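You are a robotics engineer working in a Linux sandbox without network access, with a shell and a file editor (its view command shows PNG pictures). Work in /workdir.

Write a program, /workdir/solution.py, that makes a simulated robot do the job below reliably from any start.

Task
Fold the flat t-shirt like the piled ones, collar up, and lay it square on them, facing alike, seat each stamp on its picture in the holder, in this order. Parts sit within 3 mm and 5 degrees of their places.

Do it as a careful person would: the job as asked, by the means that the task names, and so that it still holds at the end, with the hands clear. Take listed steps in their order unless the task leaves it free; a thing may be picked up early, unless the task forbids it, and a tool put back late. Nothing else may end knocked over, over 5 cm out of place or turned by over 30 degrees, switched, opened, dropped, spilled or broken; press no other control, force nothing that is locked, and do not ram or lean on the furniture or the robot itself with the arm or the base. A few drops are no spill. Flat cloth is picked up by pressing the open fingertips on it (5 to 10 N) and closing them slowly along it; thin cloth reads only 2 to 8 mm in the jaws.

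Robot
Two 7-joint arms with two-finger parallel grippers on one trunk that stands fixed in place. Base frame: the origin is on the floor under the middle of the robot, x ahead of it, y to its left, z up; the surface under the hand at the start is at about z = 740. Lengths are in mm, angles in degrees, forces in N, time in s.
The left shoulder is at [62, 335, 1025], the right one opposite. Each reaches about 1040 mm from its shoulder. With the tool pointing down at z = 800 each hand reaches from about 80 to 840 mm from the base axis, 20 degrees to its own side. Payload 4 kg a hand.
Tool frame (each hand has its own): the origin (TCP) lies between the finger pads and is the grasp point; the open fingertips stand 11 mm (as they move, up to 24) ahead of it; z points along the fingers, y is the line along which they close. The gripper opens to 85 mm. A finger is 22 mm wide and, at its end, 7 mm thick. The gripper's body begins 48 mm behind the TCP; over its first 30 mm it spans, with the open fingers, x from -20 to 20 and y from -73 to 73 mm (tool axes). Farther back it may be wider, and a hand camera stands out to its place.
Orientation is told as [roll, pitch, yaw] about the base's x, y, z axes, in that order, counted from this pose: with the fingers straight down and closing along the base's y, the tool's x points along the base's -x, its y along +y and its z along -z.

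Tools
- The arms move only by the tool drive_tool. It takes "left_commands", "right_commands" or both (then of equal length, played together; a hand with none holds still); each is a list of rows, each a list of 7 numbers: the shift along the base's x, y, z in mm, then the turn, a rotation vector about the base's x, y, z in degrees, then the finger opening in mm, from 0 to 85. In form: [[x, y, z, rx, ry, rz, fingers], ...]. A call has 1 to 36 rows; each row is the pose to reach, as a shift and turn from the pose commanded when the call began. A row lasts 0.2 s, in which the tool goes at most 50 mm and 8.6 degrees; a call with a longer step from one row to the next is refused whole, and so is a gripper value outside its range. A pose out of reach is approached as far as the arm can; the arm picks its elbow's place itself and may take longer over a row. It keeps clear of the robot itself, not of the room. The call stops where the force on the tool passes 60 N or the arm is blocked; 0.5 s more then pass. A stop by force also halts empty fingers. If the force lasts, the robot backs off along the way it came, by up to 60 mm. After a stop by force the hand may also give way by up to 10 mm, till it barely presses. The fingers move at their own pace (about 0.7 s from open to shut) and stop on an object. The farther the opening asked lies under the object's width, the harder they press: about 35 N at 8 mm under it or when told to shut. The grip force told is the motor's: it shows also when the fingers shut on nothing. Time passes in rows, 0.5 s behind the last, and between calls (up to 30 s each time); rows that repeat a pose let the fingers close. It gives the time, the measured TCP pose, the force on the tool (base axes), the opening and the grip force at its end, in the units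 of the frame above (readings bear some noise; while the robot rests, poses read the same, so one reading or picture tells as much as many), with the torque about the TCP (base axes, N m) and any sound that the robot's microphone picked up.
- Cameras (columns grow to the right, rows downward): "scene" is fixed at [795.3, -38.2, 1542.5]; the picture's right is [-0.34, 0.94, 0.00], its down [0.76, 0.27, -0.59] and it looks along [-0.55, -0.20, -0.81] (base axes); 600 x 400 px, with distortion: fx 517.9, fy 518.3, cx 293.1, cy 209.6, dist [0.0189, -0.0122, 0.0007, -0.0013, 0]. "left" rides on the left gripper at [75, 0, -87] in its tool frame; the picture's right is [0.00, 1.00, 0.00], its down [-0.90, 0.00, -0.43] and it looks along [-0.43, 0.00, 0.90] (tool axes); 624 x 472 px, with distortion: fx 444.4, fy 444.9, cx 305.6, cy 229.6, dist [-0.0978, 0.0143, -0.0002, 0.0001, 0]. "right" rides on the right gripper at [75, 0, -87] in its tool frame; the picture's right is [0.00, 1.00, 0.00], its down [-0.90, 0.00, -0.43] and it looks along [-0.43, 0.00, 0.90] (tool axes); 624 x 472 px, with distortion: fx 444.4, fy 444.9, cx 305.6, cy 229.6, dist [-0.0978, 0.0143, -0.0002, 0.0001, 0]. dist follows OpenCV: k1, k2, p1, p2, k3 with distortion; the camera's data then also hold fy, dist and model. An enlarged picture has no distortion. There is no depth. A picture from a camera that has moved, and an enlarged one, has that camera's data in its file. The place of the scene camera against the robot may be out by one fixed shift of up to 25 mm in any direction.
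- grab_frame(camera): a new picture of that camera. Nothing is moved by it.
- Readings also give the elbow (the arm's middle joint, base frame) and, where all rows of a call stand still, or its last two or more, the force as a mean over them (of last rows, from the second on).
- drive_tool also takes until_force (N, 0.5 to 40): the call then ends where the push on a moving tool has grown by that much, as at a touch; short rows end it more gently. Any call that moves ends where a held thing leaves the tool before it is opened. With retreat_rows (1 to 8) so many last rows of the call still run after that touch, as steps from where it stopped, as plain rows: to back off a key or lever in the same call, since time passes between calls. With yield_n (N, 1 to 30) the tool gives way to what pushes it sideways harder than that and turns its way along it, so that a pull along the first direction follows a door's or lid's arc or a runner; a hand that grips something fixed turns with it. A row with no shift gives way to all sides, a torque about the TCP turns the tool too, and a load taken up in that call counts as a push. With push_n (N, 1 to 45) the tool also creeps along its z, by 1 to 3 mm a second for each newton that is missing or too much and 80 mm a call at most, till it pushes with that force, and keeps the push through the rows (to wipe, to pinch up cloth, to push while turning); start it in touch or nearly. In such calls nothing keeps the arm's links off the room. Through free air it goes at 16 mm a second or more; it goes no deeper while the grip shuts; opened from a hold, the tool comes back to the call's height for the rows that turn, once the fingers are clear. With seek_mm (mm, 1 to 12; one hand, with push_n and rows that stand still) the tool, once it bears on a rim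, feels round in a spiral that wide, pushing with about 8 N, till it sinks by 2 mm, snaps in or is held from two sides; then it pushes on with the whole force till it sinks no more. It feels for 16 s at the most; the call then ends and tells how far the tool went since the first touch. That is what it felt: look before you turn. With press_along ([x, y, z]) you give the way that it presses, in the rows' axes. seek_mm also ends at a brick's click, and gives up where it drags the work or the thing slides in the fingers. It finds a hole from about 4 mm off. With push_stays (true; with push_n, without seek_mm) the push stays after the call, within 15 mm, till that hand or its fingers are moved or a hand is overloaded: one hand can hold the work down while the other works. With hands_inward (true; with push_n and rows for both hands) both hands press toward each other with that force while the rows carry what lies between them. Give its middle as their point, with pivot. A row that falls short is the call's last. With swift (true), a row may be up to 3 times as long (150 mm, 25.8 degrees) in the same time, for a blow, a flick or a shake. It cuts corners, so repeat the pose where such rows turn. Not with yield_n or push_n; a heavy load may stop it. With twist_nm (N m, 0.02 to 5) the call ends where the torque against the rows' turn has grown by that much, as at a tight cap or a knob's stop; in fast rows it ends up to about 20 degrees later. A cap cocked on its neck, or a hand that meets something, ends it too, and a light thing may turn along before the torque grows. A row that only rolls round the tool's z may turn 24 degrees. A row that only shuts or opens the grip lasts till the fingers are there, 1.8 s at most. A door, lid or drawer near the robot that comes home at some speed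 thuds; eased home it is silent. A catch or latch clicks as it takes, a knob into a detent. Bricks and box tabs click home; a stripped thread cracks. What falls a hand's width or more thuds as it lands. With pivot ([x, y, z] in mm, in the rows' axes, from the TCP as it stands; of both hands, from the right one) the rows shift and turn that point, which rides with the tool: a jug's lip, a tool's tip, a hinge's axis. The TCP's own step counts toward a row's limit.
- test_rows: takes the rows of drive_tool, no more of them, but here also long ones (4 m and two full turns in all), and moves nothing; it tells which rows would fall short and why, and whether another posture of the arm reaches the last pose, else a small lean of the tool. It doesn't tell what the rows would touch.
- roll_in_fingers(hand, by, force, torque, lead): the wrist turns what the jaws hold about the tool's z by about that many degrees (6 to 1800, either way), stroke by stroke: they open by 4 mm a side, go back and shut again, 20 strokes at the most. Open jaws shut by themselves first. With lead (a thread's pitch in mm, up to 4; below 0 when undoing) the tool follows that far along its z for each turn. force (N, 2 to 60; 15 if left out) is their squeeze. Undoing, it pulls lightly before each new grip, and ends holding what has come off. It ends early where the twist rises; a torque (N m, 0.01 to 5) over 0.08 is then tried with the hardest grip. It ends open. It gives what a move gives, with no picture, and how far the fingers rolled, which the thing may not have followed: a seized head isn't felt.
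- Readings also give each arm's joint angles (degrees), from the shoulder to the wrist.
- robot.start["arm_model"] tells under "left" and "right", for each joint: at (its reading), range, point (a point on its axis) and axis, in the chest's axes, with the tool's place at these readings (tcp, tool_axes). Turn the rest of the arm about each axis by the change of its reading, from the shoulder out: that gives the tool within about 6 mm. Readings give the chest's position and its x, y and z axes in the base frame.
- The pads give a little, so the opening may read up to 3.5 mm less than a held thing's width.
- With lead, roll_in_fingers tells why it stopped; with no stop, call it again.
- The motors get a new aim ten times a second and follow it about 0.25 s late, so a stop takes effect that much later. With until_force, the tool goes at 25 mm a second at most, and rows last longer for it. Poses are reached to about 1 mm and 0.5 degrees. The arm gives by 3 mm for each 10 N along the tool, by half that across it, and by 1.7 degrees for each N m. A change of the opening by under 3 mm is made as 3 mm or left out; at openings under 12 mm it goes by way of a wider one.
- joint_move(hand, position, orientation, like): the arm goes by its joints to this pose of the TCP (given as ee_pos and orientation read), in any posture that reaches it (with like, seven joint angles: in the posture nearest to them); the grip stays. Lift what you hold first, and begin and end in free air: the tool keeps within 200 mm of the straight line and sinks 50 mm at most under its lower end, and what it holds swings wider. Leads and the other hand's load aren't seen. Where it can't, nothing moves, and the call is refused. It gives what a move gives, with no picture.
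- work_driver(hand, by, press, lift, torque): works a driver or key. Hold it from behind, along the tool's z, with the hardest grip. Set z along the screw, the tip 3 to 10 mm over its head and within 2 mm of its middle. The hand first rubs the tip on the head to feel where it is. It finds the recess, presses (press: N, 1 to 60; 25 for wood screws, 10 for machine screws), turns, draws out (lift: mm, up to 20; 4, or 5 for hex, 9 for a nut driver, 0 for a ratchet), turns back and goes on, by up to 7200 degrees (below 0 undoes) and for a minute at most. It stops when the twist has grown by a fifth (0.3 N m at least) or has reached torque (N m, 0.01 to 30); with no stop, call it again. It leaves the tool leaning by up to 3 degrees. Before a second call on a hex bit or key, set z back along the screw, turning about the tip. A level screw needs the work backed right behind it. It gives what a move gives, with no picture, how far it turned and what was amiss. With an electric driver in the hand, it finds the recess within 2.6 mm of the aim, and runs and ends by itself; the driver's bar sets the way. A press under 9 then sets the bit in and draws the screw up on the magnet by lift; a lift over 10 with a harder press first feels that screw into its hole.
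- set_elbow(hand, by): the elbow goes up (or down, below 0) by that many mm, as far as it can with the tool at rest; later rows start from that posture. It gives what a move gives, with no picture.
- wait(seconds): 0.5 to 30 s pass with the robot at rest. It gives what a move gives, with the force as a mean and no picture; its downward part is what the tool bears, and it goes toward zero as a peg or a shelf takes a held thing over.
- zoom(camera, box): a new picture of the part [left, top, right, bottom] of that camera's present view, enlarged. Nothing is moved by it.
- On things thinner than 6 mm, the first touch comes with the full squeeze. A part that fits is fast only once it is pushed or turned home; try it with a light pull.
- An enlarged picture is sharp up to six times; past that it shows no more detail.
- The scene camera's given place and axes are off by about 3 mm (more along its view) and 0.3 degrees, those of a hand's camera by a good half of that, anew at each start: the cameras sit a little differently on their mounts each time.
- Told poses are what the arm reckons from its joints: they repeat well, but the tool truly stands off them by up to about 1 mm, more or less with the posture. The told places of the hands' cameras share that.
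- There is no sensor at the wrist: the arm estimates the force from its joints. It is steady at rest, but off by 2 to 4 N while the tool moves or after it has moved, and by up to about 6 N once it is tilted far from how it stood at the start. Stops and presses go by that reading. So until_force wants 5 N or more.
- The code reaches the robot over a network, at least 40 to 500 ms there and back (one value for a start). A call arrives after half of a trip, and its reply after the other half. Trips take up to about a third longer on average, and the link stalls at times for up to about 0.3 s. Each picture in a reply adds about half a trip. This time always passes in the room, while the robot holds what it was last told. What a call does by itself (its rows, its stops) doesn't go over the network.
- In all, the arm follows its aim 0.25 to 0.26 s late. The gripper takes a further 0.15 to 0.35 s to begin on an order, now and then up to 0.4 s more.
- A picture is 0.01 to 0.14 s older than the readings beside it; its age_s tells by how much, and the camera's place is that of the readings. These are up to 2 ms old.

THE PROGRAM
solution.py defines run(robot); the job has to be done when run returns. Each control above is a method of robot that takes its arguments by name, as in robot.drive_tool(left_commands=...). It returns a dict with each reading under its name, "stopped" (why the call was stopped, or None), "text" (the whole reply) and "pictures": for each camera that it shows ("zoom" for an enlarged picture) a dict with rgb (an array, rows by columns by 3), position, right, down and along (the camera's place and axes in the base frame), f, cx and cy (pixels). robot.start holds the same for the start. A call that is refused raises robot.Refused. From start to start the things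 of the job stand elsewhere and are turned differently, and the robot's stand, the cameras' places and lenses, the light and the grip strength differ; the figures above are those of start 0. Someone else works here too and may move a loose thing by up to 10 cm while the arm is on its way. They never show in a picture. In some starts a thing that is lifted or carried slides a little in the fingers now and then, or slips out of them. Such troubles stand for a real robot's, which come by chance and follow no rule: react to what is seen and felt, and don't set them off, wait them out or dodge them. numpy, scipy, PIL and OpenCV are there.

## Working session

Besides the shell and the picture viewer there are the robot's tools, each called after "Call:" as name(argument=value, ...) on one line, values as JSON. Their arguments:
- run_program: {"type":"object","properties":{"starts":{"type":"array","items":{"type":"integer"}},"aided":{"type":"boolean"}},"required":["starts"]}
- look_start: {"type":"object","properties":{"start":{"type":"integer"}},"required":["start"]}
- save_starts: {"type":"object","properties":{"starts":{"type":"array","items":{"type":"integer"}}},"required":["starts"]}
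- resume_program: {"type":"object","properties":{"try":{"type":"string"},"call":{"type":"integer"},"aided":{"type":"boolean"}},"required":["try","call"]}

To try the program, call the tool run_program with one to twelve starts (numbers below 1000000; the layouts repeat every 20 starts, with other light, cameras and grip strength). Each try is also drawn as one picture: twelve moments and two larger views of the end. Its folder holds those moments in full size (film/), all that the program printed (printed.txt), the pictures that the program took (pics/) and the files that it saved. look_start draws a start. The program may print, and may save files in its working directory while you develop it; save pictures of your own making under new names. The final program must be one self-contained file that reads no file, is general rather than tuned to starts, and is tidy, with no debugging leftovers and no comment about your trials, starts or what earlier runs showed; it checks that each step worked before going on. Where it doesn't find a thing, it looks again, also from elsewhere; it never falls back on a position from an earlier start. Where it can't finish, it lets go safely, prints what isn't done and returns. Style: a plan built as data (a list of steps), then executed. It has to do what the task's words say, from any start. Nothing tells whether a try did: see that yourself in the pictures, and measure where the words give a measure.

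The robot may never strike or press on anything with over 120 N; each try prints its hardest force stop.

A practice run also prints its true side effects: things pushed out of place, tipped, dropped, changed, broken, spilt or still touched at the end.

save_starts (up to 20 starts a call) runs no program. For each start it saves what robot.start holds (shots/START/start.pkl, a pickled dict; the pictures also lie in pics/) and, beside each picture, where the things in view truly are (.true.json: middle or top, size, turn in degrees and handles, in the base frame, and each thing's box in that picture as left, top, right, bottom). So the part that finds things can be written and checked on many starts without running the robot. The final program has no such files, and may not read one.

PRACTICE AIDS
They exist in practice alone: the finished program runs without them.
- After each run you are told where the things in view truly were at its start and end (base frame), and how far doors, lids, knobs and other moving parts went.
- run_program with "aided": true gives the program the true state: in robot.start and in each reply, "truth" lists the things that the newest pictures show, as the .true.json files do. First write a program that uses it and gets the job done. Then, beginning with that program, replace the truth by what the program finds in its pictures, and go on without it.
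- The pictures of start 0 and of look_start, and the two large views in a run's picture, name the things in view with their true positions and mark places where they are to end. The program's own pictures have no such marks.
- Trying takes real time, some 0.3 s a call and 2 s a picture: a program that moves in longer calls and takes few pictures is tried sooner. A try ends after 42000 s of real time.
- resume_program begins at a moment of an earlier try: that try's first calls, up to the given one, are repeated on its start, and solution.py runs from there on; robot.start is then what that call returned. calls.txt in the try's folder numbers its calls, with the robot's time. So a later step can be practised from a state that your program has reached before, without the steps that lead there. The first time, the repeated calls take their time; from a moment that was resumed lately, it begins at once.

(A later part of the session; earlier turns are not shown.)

View /workdir/dev/m.jpg

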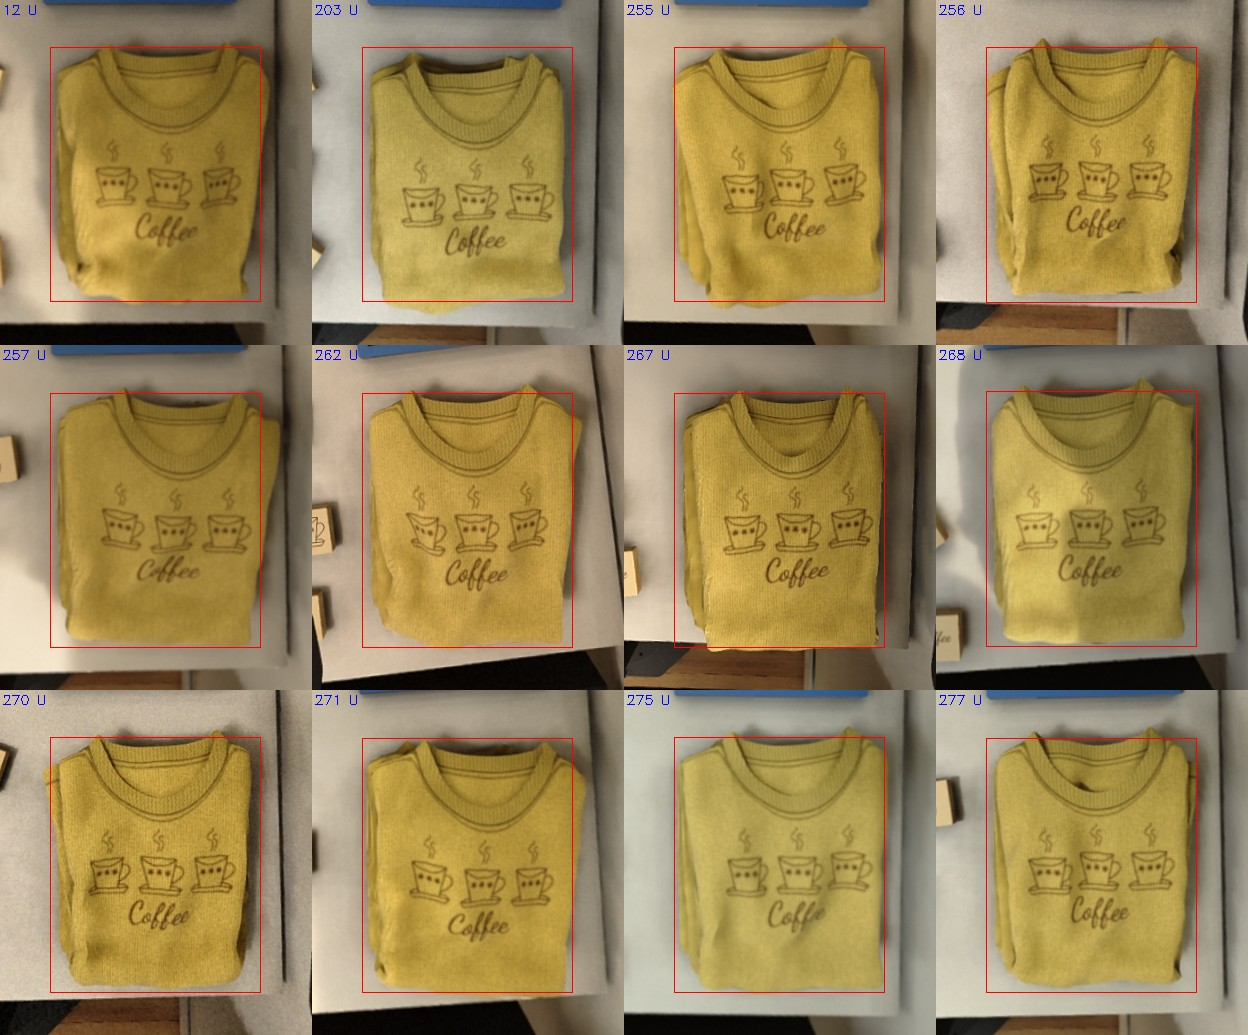

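```bash
cd /workdir; cat dev/ev3.py
```

```text
"""usage: ev3.py run... : strip edges and laid edges relative to the collar; dev/m.jpg = finals, dev/s.jpg = strips (last run)"""
import sys,glob,re,json,os; sys.path.insert(0,'dev')
from cam import load
exec(open('src/a_base.py').read()+open('src/b_cloth.py').read())
def pile(p,h):
    b=[b for b in cloth_blobs(p,h) if not b.cut and b.area>25000 and np.ptp(b.rim,axis=0).max()<340]
    return Outline(b[0]) if b else None
def rect(p,F,us,vs,h):
    u,v=np.meshgrid(us,vs,indexing='ij'); P=np.concatenate([F.spot(u,v),np.full(u.shape+(1,),TABLE+h)],-1)
    im=np.stack([sample(p,p['rgb'][...,c].astype(np.float32),P) for c in range(3)],-1)
    return np.clip(im*200/np.percentile(im,95),0,255).astype(np.uint8).copy()
def save(name,tiles,n):
    while len(tiles)%n: tiles.append(np.zeros_like(tiles[0]))
    cv2.imwrite(name,np.vstack([np.hstack(tiles[i:i+n]) for i in range(0,len(tiles),n)])[...,::-1],[1,90])
np.set_printoptions(precision=1,suppress=True,linewidth=200)
for r in sys.argv[1:]:
  rows=[];tiles=[];strips=[]
  for d in sorted(glob.glob(f'runs/{r}_*'),key=lambda d:int(d.split('start')[1])):
    S=[]
    for f in sorted(glob.glob(d+'/pics/*_left.png')):
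        p=load(f)
        if abs(p['position'][2]-1310)>15: continue
        b=[b for b in cloth_blobs(p,5.) if not b.cut and b.area>45000 and np.ptp(b.rim[:,0])>300]
        if b: S.append((Outline(b[0]),p))
    try: b=[s for s,_ in S if 215<s.width(30,200)<300][-1]; c,pc=[s for s in S if s[0].width(30,200)<215][0]
    except IndexError: print(d,'no strip'); continue
    e=lambda s,side,u: side*(np.median(s.edge(side,np.arange(u-15,u+15)))-s.collar)
    im=rect(pc,c.frame,np.arange(470,-20,-1.),np.arange(120,-120,-1.),5); cv2.putText(im,d[14:],(2,14),0,.45,(0,0,255),1); strips.append(im)
    ps=[p for p in map(load,sorted(glob.glob(d+'/pics/*_right.png'))) if abs(p['position'][2]-1170)<15]
    B=pile(ps[-2],PILE_RIM); T=pile(ps[-1],LAID_RIM); F=B.frame; L=B.length
    if T is None: print(d,'no laid'); continue
    rim=F.local(T.frame.spot(*T.rim.T)); col=F.local(T.frame.spot(T.length,T.collar))[1]
    top=rim[rim[:,0]>130]; low=rim[(rim[:,0]>20)&(rim[:,0]<50)]
    row=[e(b,1,220),e(c,1,220),e(c,-1,220),c.width(200,240),top[:,1].max()-col-e(c,1,370),col-top[:,1].min()-e(c,-1,370),np.ptp(rim[:,1]),T.width(20,40),np.ptp(rim[:,0]),rim[:,1].max(),rim[:,1].min(),rim[:,0].min(),rim[:,0].max()-L,T.collar,T.frame.angle-F.angle]
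    rows.append(row)
    v=''
    if os.path.exists(d+'/dbg.txt'): v=open(d+'/dbg.txt').readline().split()[-1]
    print(d[14:].ljust(4),v,'L1 %2.0f | L %3.0f R %3.0f W %3.0f | flare %3.0f %3.0f | max %3.0f min %3.0f len %3.0f | v %3.0f %4.0f u %2.0f %2.0f | col %3.0f ang %4.1f'%tuple(row))
    im=rect(ps[-1],F,np.arange(270,-40,-.9),np.arange(140,-140,-.9),54); px=lambda u,v:(int((140-v)/.9),int((270-u)/.9))
    cv2.rectangle(im,px(L/2+114.5,94.5),px(L/2-114.5,-94.5),(255,0,0),1); cv2.putText(im,d[14:]+' '+v,(2,14),0,.45,(0,0,255),1); tiles.append(im)
  R=np.array(rows); print(r,'mean',R.mean(0)); print(r,'sd  ',R.std(0))
save('dev/m.jpg',tiles,4); save('dev/s.jpg',strips,6)
```

```bash
cd /workdir && cp -r src dev/src_036 && cat src/a_base.py src/z_plan.py
```

```text
"""Fold a t-shirt onto its pile, then seat three stamps in their holder.

Lengths are in mm and angles in degrees, in the robot's base frame.
"""
import contextlib
import math
from collections import namedtuple

import cv2
import numpy as np
from scipy import ndimage, optimize
from scipy.spatial.transform import Rotation

HANDS = ("left", "right")
TABLE = 740.0        # height of the table top
FINGERTIP = 24.0     # the shut fingertips stand this far ahead of the TCP
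CAMERA_MOUNT = np.array([75.0, 0.0, -87.0])
CAMERA_TILT = 25.0   # with this lean of the tool its camera looks straight down
DOWN = np.diag([-1.0, 1.0, -1.0])
PARK = {"left": np.array([480.0, 200.0, 1080.0]), "right": np.array([450.0, -260.0, 1060.0])}
POSTURE = {"left": [12, 18, -8, 85, 0, 78, -20], "right": [48, 18, 46, 91, -10, 78, 0]}


class Trouble(Exception):
    """A step cannot be finished."""


# ---------------------------------------------------------------- geometry

Pose = namedtuple("Pose", "place axes opening")


def heading(angle):
    return np.array([math.cos(math.radians(angle)), math.sin(math.radians(angle))])


def bearing(vector):
    return math.degrees(math.atan2(vector[1], vector[0]))


def wrapped(angle, period=360.0):
    return (angle + period / 2) % period - period / 2


def leaning(lean):
    """The rotation that swings downward fingers toward the level vector `lean`, by its length."""
    return Rotation.from_rotvec([lean[1], -lean[0], 0.0], degrees=True).as_matrix()


def tool_axes(yaw, lean=(0.0, 0.0)):
    return leaning(lean) @ Rotation.from_euler("z", yaw, degrees=True).as_matrix() @ DOWN


def attitude(axes):
    """Yaw and lean of tool axes."""
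    level = axes[:2, 2]
    lean = level / max(np.linalg.norm(level), 1e-9) * math.degrees(math.acos(np.clip(-axes[2, 2], -1, 1)))
    return np.array([bearing(-(leaning(lean).T @ axes)[:2, 0]), *lean])


def tips_at(point, axes, opening):
    """The pose that has the lowest corner of the fingertips at the height of `point`."""
    corner = np.array([0.0, 0.0, 11.0 * abs(axes[2, 0])])
    return Pose(np.asarray(point, float) + corner - FINGERTIP * axes[:, 2], axes, opening)


def camera_on(spot, eye, height):
    """The pose that has a hand's camera at `height` over the spot `eye`, looking at `spot`, picture top ahead."""
    aim = np.degrees(np.arctan2(np.subtract(spot, eye), height))
    axes = tool_axes(180, [CAMERA_TILT + aim[0], aim[1]])
    return Pose(np.array([*eye, TABLE + height]) - axes @ CAMERA_MOUNT, axes, 85.0)


class Frame:
    """Level axes: `along` points at the angle, `across` to the left of it."""

    def __init__(self, origin, angle):
        self.origin, self.angle = np.array(origin, float), angle
        self.along, self.across = heading(angle), heading(angle + 90)

    def spot(self, along, across):
        return self.origin + np.multiply.outer(along, self.along) + np.multiply.outer(across, self.across)

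    def point(self, along, across, height):
        return np.array([*self.spot(along, across), TABLE + height])

    def local(self, spots):
        return (np.asarray(spots)[..., :2] - self.origin) @ np.array([self.along, self.across]).T


# ---------------------------------------------------------------- the arms

class Arms:
    """Moves the hands through poses and keeps the latest readings."""

    def __init__(self, robot):
        self.robot, self.readings = robot, robot.start
        self.asked = {hand: 85.0 for hand in HANDS}

    def pose(self, hand):
        turn = Rotation.from_euler("xyz", self.readings[hand + "_orientation"], degrees=True)
        return Pose(np.array(self.readings[hand + "_ee_pos"], float), turn.as_matrix() @ DOWN, self.asked[hand])

    def tips(self, hand):
        pose = self.pose(hand)
        return pose.place + FINGERTIP * pose.axes[:, 2]

    def opening(self, hand):
        return self.readings[hand + "_opening"]

    def picture(self, camera):
        reply = self.robot.grab_frame(camera=camera)
        self.readings = {**self.readings, **reply}
        return reply["pictures"][camera]

    def zoom(self, picture, camera, points):
        """An enlarged picture of the part of `picture` that holds the points."""
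        pixels = project(picture, points).reshape(-1, 2)
        corners = np.clip([pixels.min(0), pixels.max(0)], 0, picture["rgb"].shape[1::-1])
        return self.robot.zoom(camera=camera, box=corners.round().astype(int).ravel().tolist())["pictures"]["zoom"]

    def drive(self, rows, **options):
        """Plays one call of poses for each hand in `rows`; tells why it stopped, or None."""
        commands = {}
        for hand, poses in rows.items():
            start = self.pose(hand)
            commands[hand + "_commands"] = [
                [*(pose.place - start.place).tolist(),
                 *Rotation.from_matrix(pose.axes @ start.axes.T).as_rotvec(degrees=True).tolist(),
                 float(pose.opening)] for pose in poses]
            self.asked[hand] = poses[-1].opening
        self.readings = self.robot.drive_tool(**commands, **options)
        return self.readings["stopped"]

    def rows_through(self, ways, pace):
        hands = [hand for hand in HANDS if any(hand in way for way in ways)]
        last = {hand: self.pose(hand) for hand in hands}
        rows = {hand: [] for hand in hands}
        for way in ways:
            goal = {**last, **way}
            shifts = {hand: goal[hand].place - last[hand].place for hand in hands}
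            turns = {hand: wrapped(attitude(goal[hand].axes) - attitude(last[hand].axes)) for hand in hands}
            count = max(1, *(math.ceil(np.linalg.norm(shift) / pace) for shift in shifts.values()),
                        *(math.ceil(np.linalg.norm(turn) / 7.0) for turn in turns.values()))
            for hand in hands:
                for share in np.arange(1, count + 1) / count:
                    yaw, *lean = attitude(last[hand].axes) + share * turns[hand]
                    rows[hand].append(Pose(last[hand].place + share * shifts[hand], tool_axes(yaw, lean),
                                           goal[hand].opening))
            last = goal
        return rows

    def move(self, *ways, pace=40.0, **options):
        """Goes through the ways, each a dict from hand to pose, at `pace` mm a row; tells why it stopped, or None."""
        rows = self.rows_through(ways, pace)
        count = len(next(iter(rows.values())))
        for first in range(0, count, 36):
            part = {hand: poses[first:first + 36] for hand, poses in rows.items()}
            stopped = self.drive(part, **options)
            if stopped:
                return stopped
            if any(self.miss(hand, poses[-1]) > 12 for hand, poses in part.items()):
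                return "a hand fell short of its aim"
        return None

    def miss(self, hand, pose):
        return np.linalg.norm(self.pose(hand).place - pose.place)

    def go(self, *ways, pace=40.0):
        """A move that has to arrive."""
        stopped = self.move(*ways, pace=pace)
        if stopped:
            raise Trouble("a move ended early: " + stopped)

    def shifted(self, hand, shift, opening=None):
        pose = self.pose(hand)
        return Pose(pose.place + shift, pose.axes, pose.opening if opening is None else opening)

    def set_fingers(self, hands, openings, **options):
        """Takes the fingers through the openings while the hands stand still."""
        return self.drive({hand: [self.shifted(hand, 0.0, opening) for opening in openings] for hand in hands},
                          **options)

    def unwind(self, hand):
        """Takes an arm to its usual posture, with the camera outward and the elbow to the room."""
        self.readings = self.robot.joint_move(hand=hand, position=PARK[hand].tolist(), orientation=[0, 0, 180],
                                              like=POSTURE[hand])

    def take_posture(self):
        """Brings the hands away from the wall, then unwinds the arms."""
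        self.go({hand: Pose(PARK[hand], self.pose(hand).axes, 85.0) for hand in HANDS})
        for hand in HANDS:
            self.unwind(hand)

    def rise(self):
        """Raises hands that are low straight up, clear of all that lies on the table."""
        rises = {hand: TABLE + 180 - self.tips(hand)[2] for hand in HANDS}
        if max(rises.values()) > 0:
            self.move({hand: self.shifted(hand, [0, 0, rise]) for hand, rise in rises.items() if rise > 0}, pace=25)

    def let_go(self):
        """Lowers shut hands till what they hold is borne, opens them and raises them."""
        shut = [hand for hand in HANDS if self.asked[hand] < 40]
        if shut:
            drop = min(self.tips(hand)[2] for hand in shut) - TABLE - 8
            if drop > 0:
                self.move({hand: self.shifted(hand, [0, 0, -drop]) for hand in shut}, pace=5, until_force=6)
            self.set_fingers(shut, [max(self.opening(hand) for hand in shut) + 15])
        self.rise()

    def park(self):
        self.rise()
        self.go({hand: Pose(PARK[hand], tool_axes(250), 85.0) for hand in HANDS})


# ---------------------------------------------------------------- pictures

def project(picture, points):
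    """Columns and rows at which points show in a picture; far outside it for points out of view."""
    offset = np.asarray(points, float) - picture["position"]
    depth = np.maximum(offset @ picture["along"], 1e-6)
    x, y = offset @ picture["right"] / depth, offset @ picture["down"] / depth
    k1, k2, p1, p2, k3 = picture.get("dist", np.zeros(5))
    r2 = x * x + y * y
    gain = 1 + r2 * (k1 + r2 * (k2 + r2 * k3))
    column = picture["f"] * (x * gain + 2 * p1 * x * y + p2 * (r2 + 2 * x * x)) + picture["cx"]
    row = picture.get("fy", picture["f"]) * (y * gain + p1 * (r2 + 2 * y * y) + 2 * p2 * x * y) + picture["cy"]
    return np.where((r2 < 1.5)[..., None], np.stack([column, row], -1), -1e4)


def back_project(picture, pixels, height):
    """The spots, at a height over the table, that pixels show."""
    lens = np.array([[picture["f"], 0, picture["cx"]], [0, picture.get("fy", picture["f"]), picture["cy"]], [0, 0, 1]])
    flat = cv2.undistortPoints(np.array(pixels, float).reshape(-1, 1, 2), lens,
                               np.array(picture.get("dist", np.zeros(5)), float)).reshape(-1, 2)
    rays = flat[:, :1] * picture["right"] + flat[:, 1:] * picture["down"] + picture["along"]
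    return (picture["position"] + rays * (TABLE + height - picture["position"][2]) / rays[:, 2:])[:, :2]


def sample(picture, layer, points):
    """Values of a picture-sized layer at an array of points; zero out of view."""
    return ndimage.map_coordinates(layer, np.moveaxis(project(picture, points), -1, 0)[::-1], order=1)


Colours = namedtuple("Colours", "yellow warm lit hidden")


def colours(picture, blur=1.0):
    """How much yellower and warmer than the table each pixel is, and which ones the open black fingers hide."""
    red, green, blue = (cv2.GaussianBlur(picture["rgb"].astype(np.float32), (0, 0), blur) + 4).transpose(2, 0, 1)
    yellow, warm = (2 * green - red - blue) / green, (red - blue) / green
    bright = np.maximum(np.maximum(red, green), blue)
    lit = bright > 0.3 * np.percentile(bright, 90)
    table = lit & (yellow < 0.22) & (np.abs(warm - 0.1) < 0.4)
    if table.sum() > 500:
        yellow, warm = yellow - np.median(yellow[table]), warm - np.median(warm[table])
    rows, columns = np.indices(lit.shape) / np.reshape(lit.shape, (2, 1, 1))
    fingers = (rows > 0.58) & (np.abs(columns - 0.5) > 0.22)
    labels, _ = ndimage.label(ndimage.binary_opening(fingers & ~lit & (np.abs(warm) < 0.35), iterations=3))
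    hidden = np.isin(labels, labels[-1][labels[-1] > 0])
    return Colours(yellow, warm, lit, hidden)


Blob = namedtuple("Blob", "rim area middle cut")   # cut: pixels of its rim at a finger or the picture's border


def blobs(picture, mask, hidden, height, least_area):
    """The patches of a mask as seen at a height over the table, largest first."""
    unseen = ndimage.binary_dilation(np.pad(hidden[1:-1, 1:-1], 1, constant_values=True), iterations=4)
    found = []
    for contour in cv2.findContours(mask.astype(np.uint8), cv2.RETR_EXTERNAL, cv2.CHAIN_APPROX_NONE)[0]:
        if len(contour) < 30:
            continue
        rim = back_project(picture, contour, height)
        moments = cv2.moments(rim.astype(np.float32))
        if moments["m00"] > least_area:
            middle = np.array([moments["m10"], moments["m01"]]) / moments["m00"]
            found.append(Blob(rim, moments["m00"], middle, unseen[contour[:, 0, 1], contour[:, 0, 0]].sum()))
    return sorted(found, key=lambda blob: -blob.area)


def edge_angle(rim, reach=8):
    """The angle, within 45 degrees of the x axis, that most of a rim runs along or across."""
    chords = np.roll(rim, -reach, 0) - np.roll(rim, reach, 0)
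    angles = np.degrees(np.arctan2(chords[:, 1], chords[:, 0]))
    trials = np.arange(-45, 45, 0.25)
    votes = np.exp(-(wrapped(angles[:, None] - trials, 90) / 5) ** 2).sum(0)
    return float(trials[votes.argmax()])



# ---------------------------------------------------------------- the plan

class Job:
    """The arms, and what has been seen of the things."""

    def __init__(self, robot):
        self.arms = Arms(robot)
        self.shirt = self.body_width = self.pile = self.pockets = None
        self.shirt_stayed = False   # whether two looks in a row showed the shirt in the same place


def make_room(job):
    job.arms.go({"left": Pose(PARK["left"] + [-30, 200, 0], tool_axes(250), 85.0)})


def clear_hands(job):
    job.arms.park()


PLAN = [
    ("find the pile and the shirt", survey, ()),
    ("fold the shirt's left side under", tuck_side, (1,)),
    ("fold the shirt's right side under", tuck_side, (-1,)),
    ("fold the shirt in half onto the pile", fold_onto_pile, ()),
    ("check the shirt on the pile", check_pile, ()),
    ("take the left hand aside", make_room, ()),
    ("read the pictures in the holder", read_holder, ()),
    ("find the stamps", find_stamps, ()),
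    ("seat the stamp of the right pocket", seat_stamp, (0,)),
    ("seat the stamp of the middle pocket", seat_stamp, (1,)),
    ("seat the stamp of the left pocket", seat_stamp, (2,)),
    ("check the stamps in the holder", check_holder, ()),
    ("take the hands clear", clear_hands, ()),
]


def run(robot):
    job = Job(robot)
    for index, (name, step, arguments) in enumerate(PLAN):
        try:
            step(job, *arguments)
        except Exception as trouble:
            print("stopped, since", trouble)
            print("not done:", "; ".join(name for name, _, _ in PLAN[index:]))
            with contextlib.suppress(robot.Refused):
                job.arms.let_go()
            return
        print("done:", name)
```

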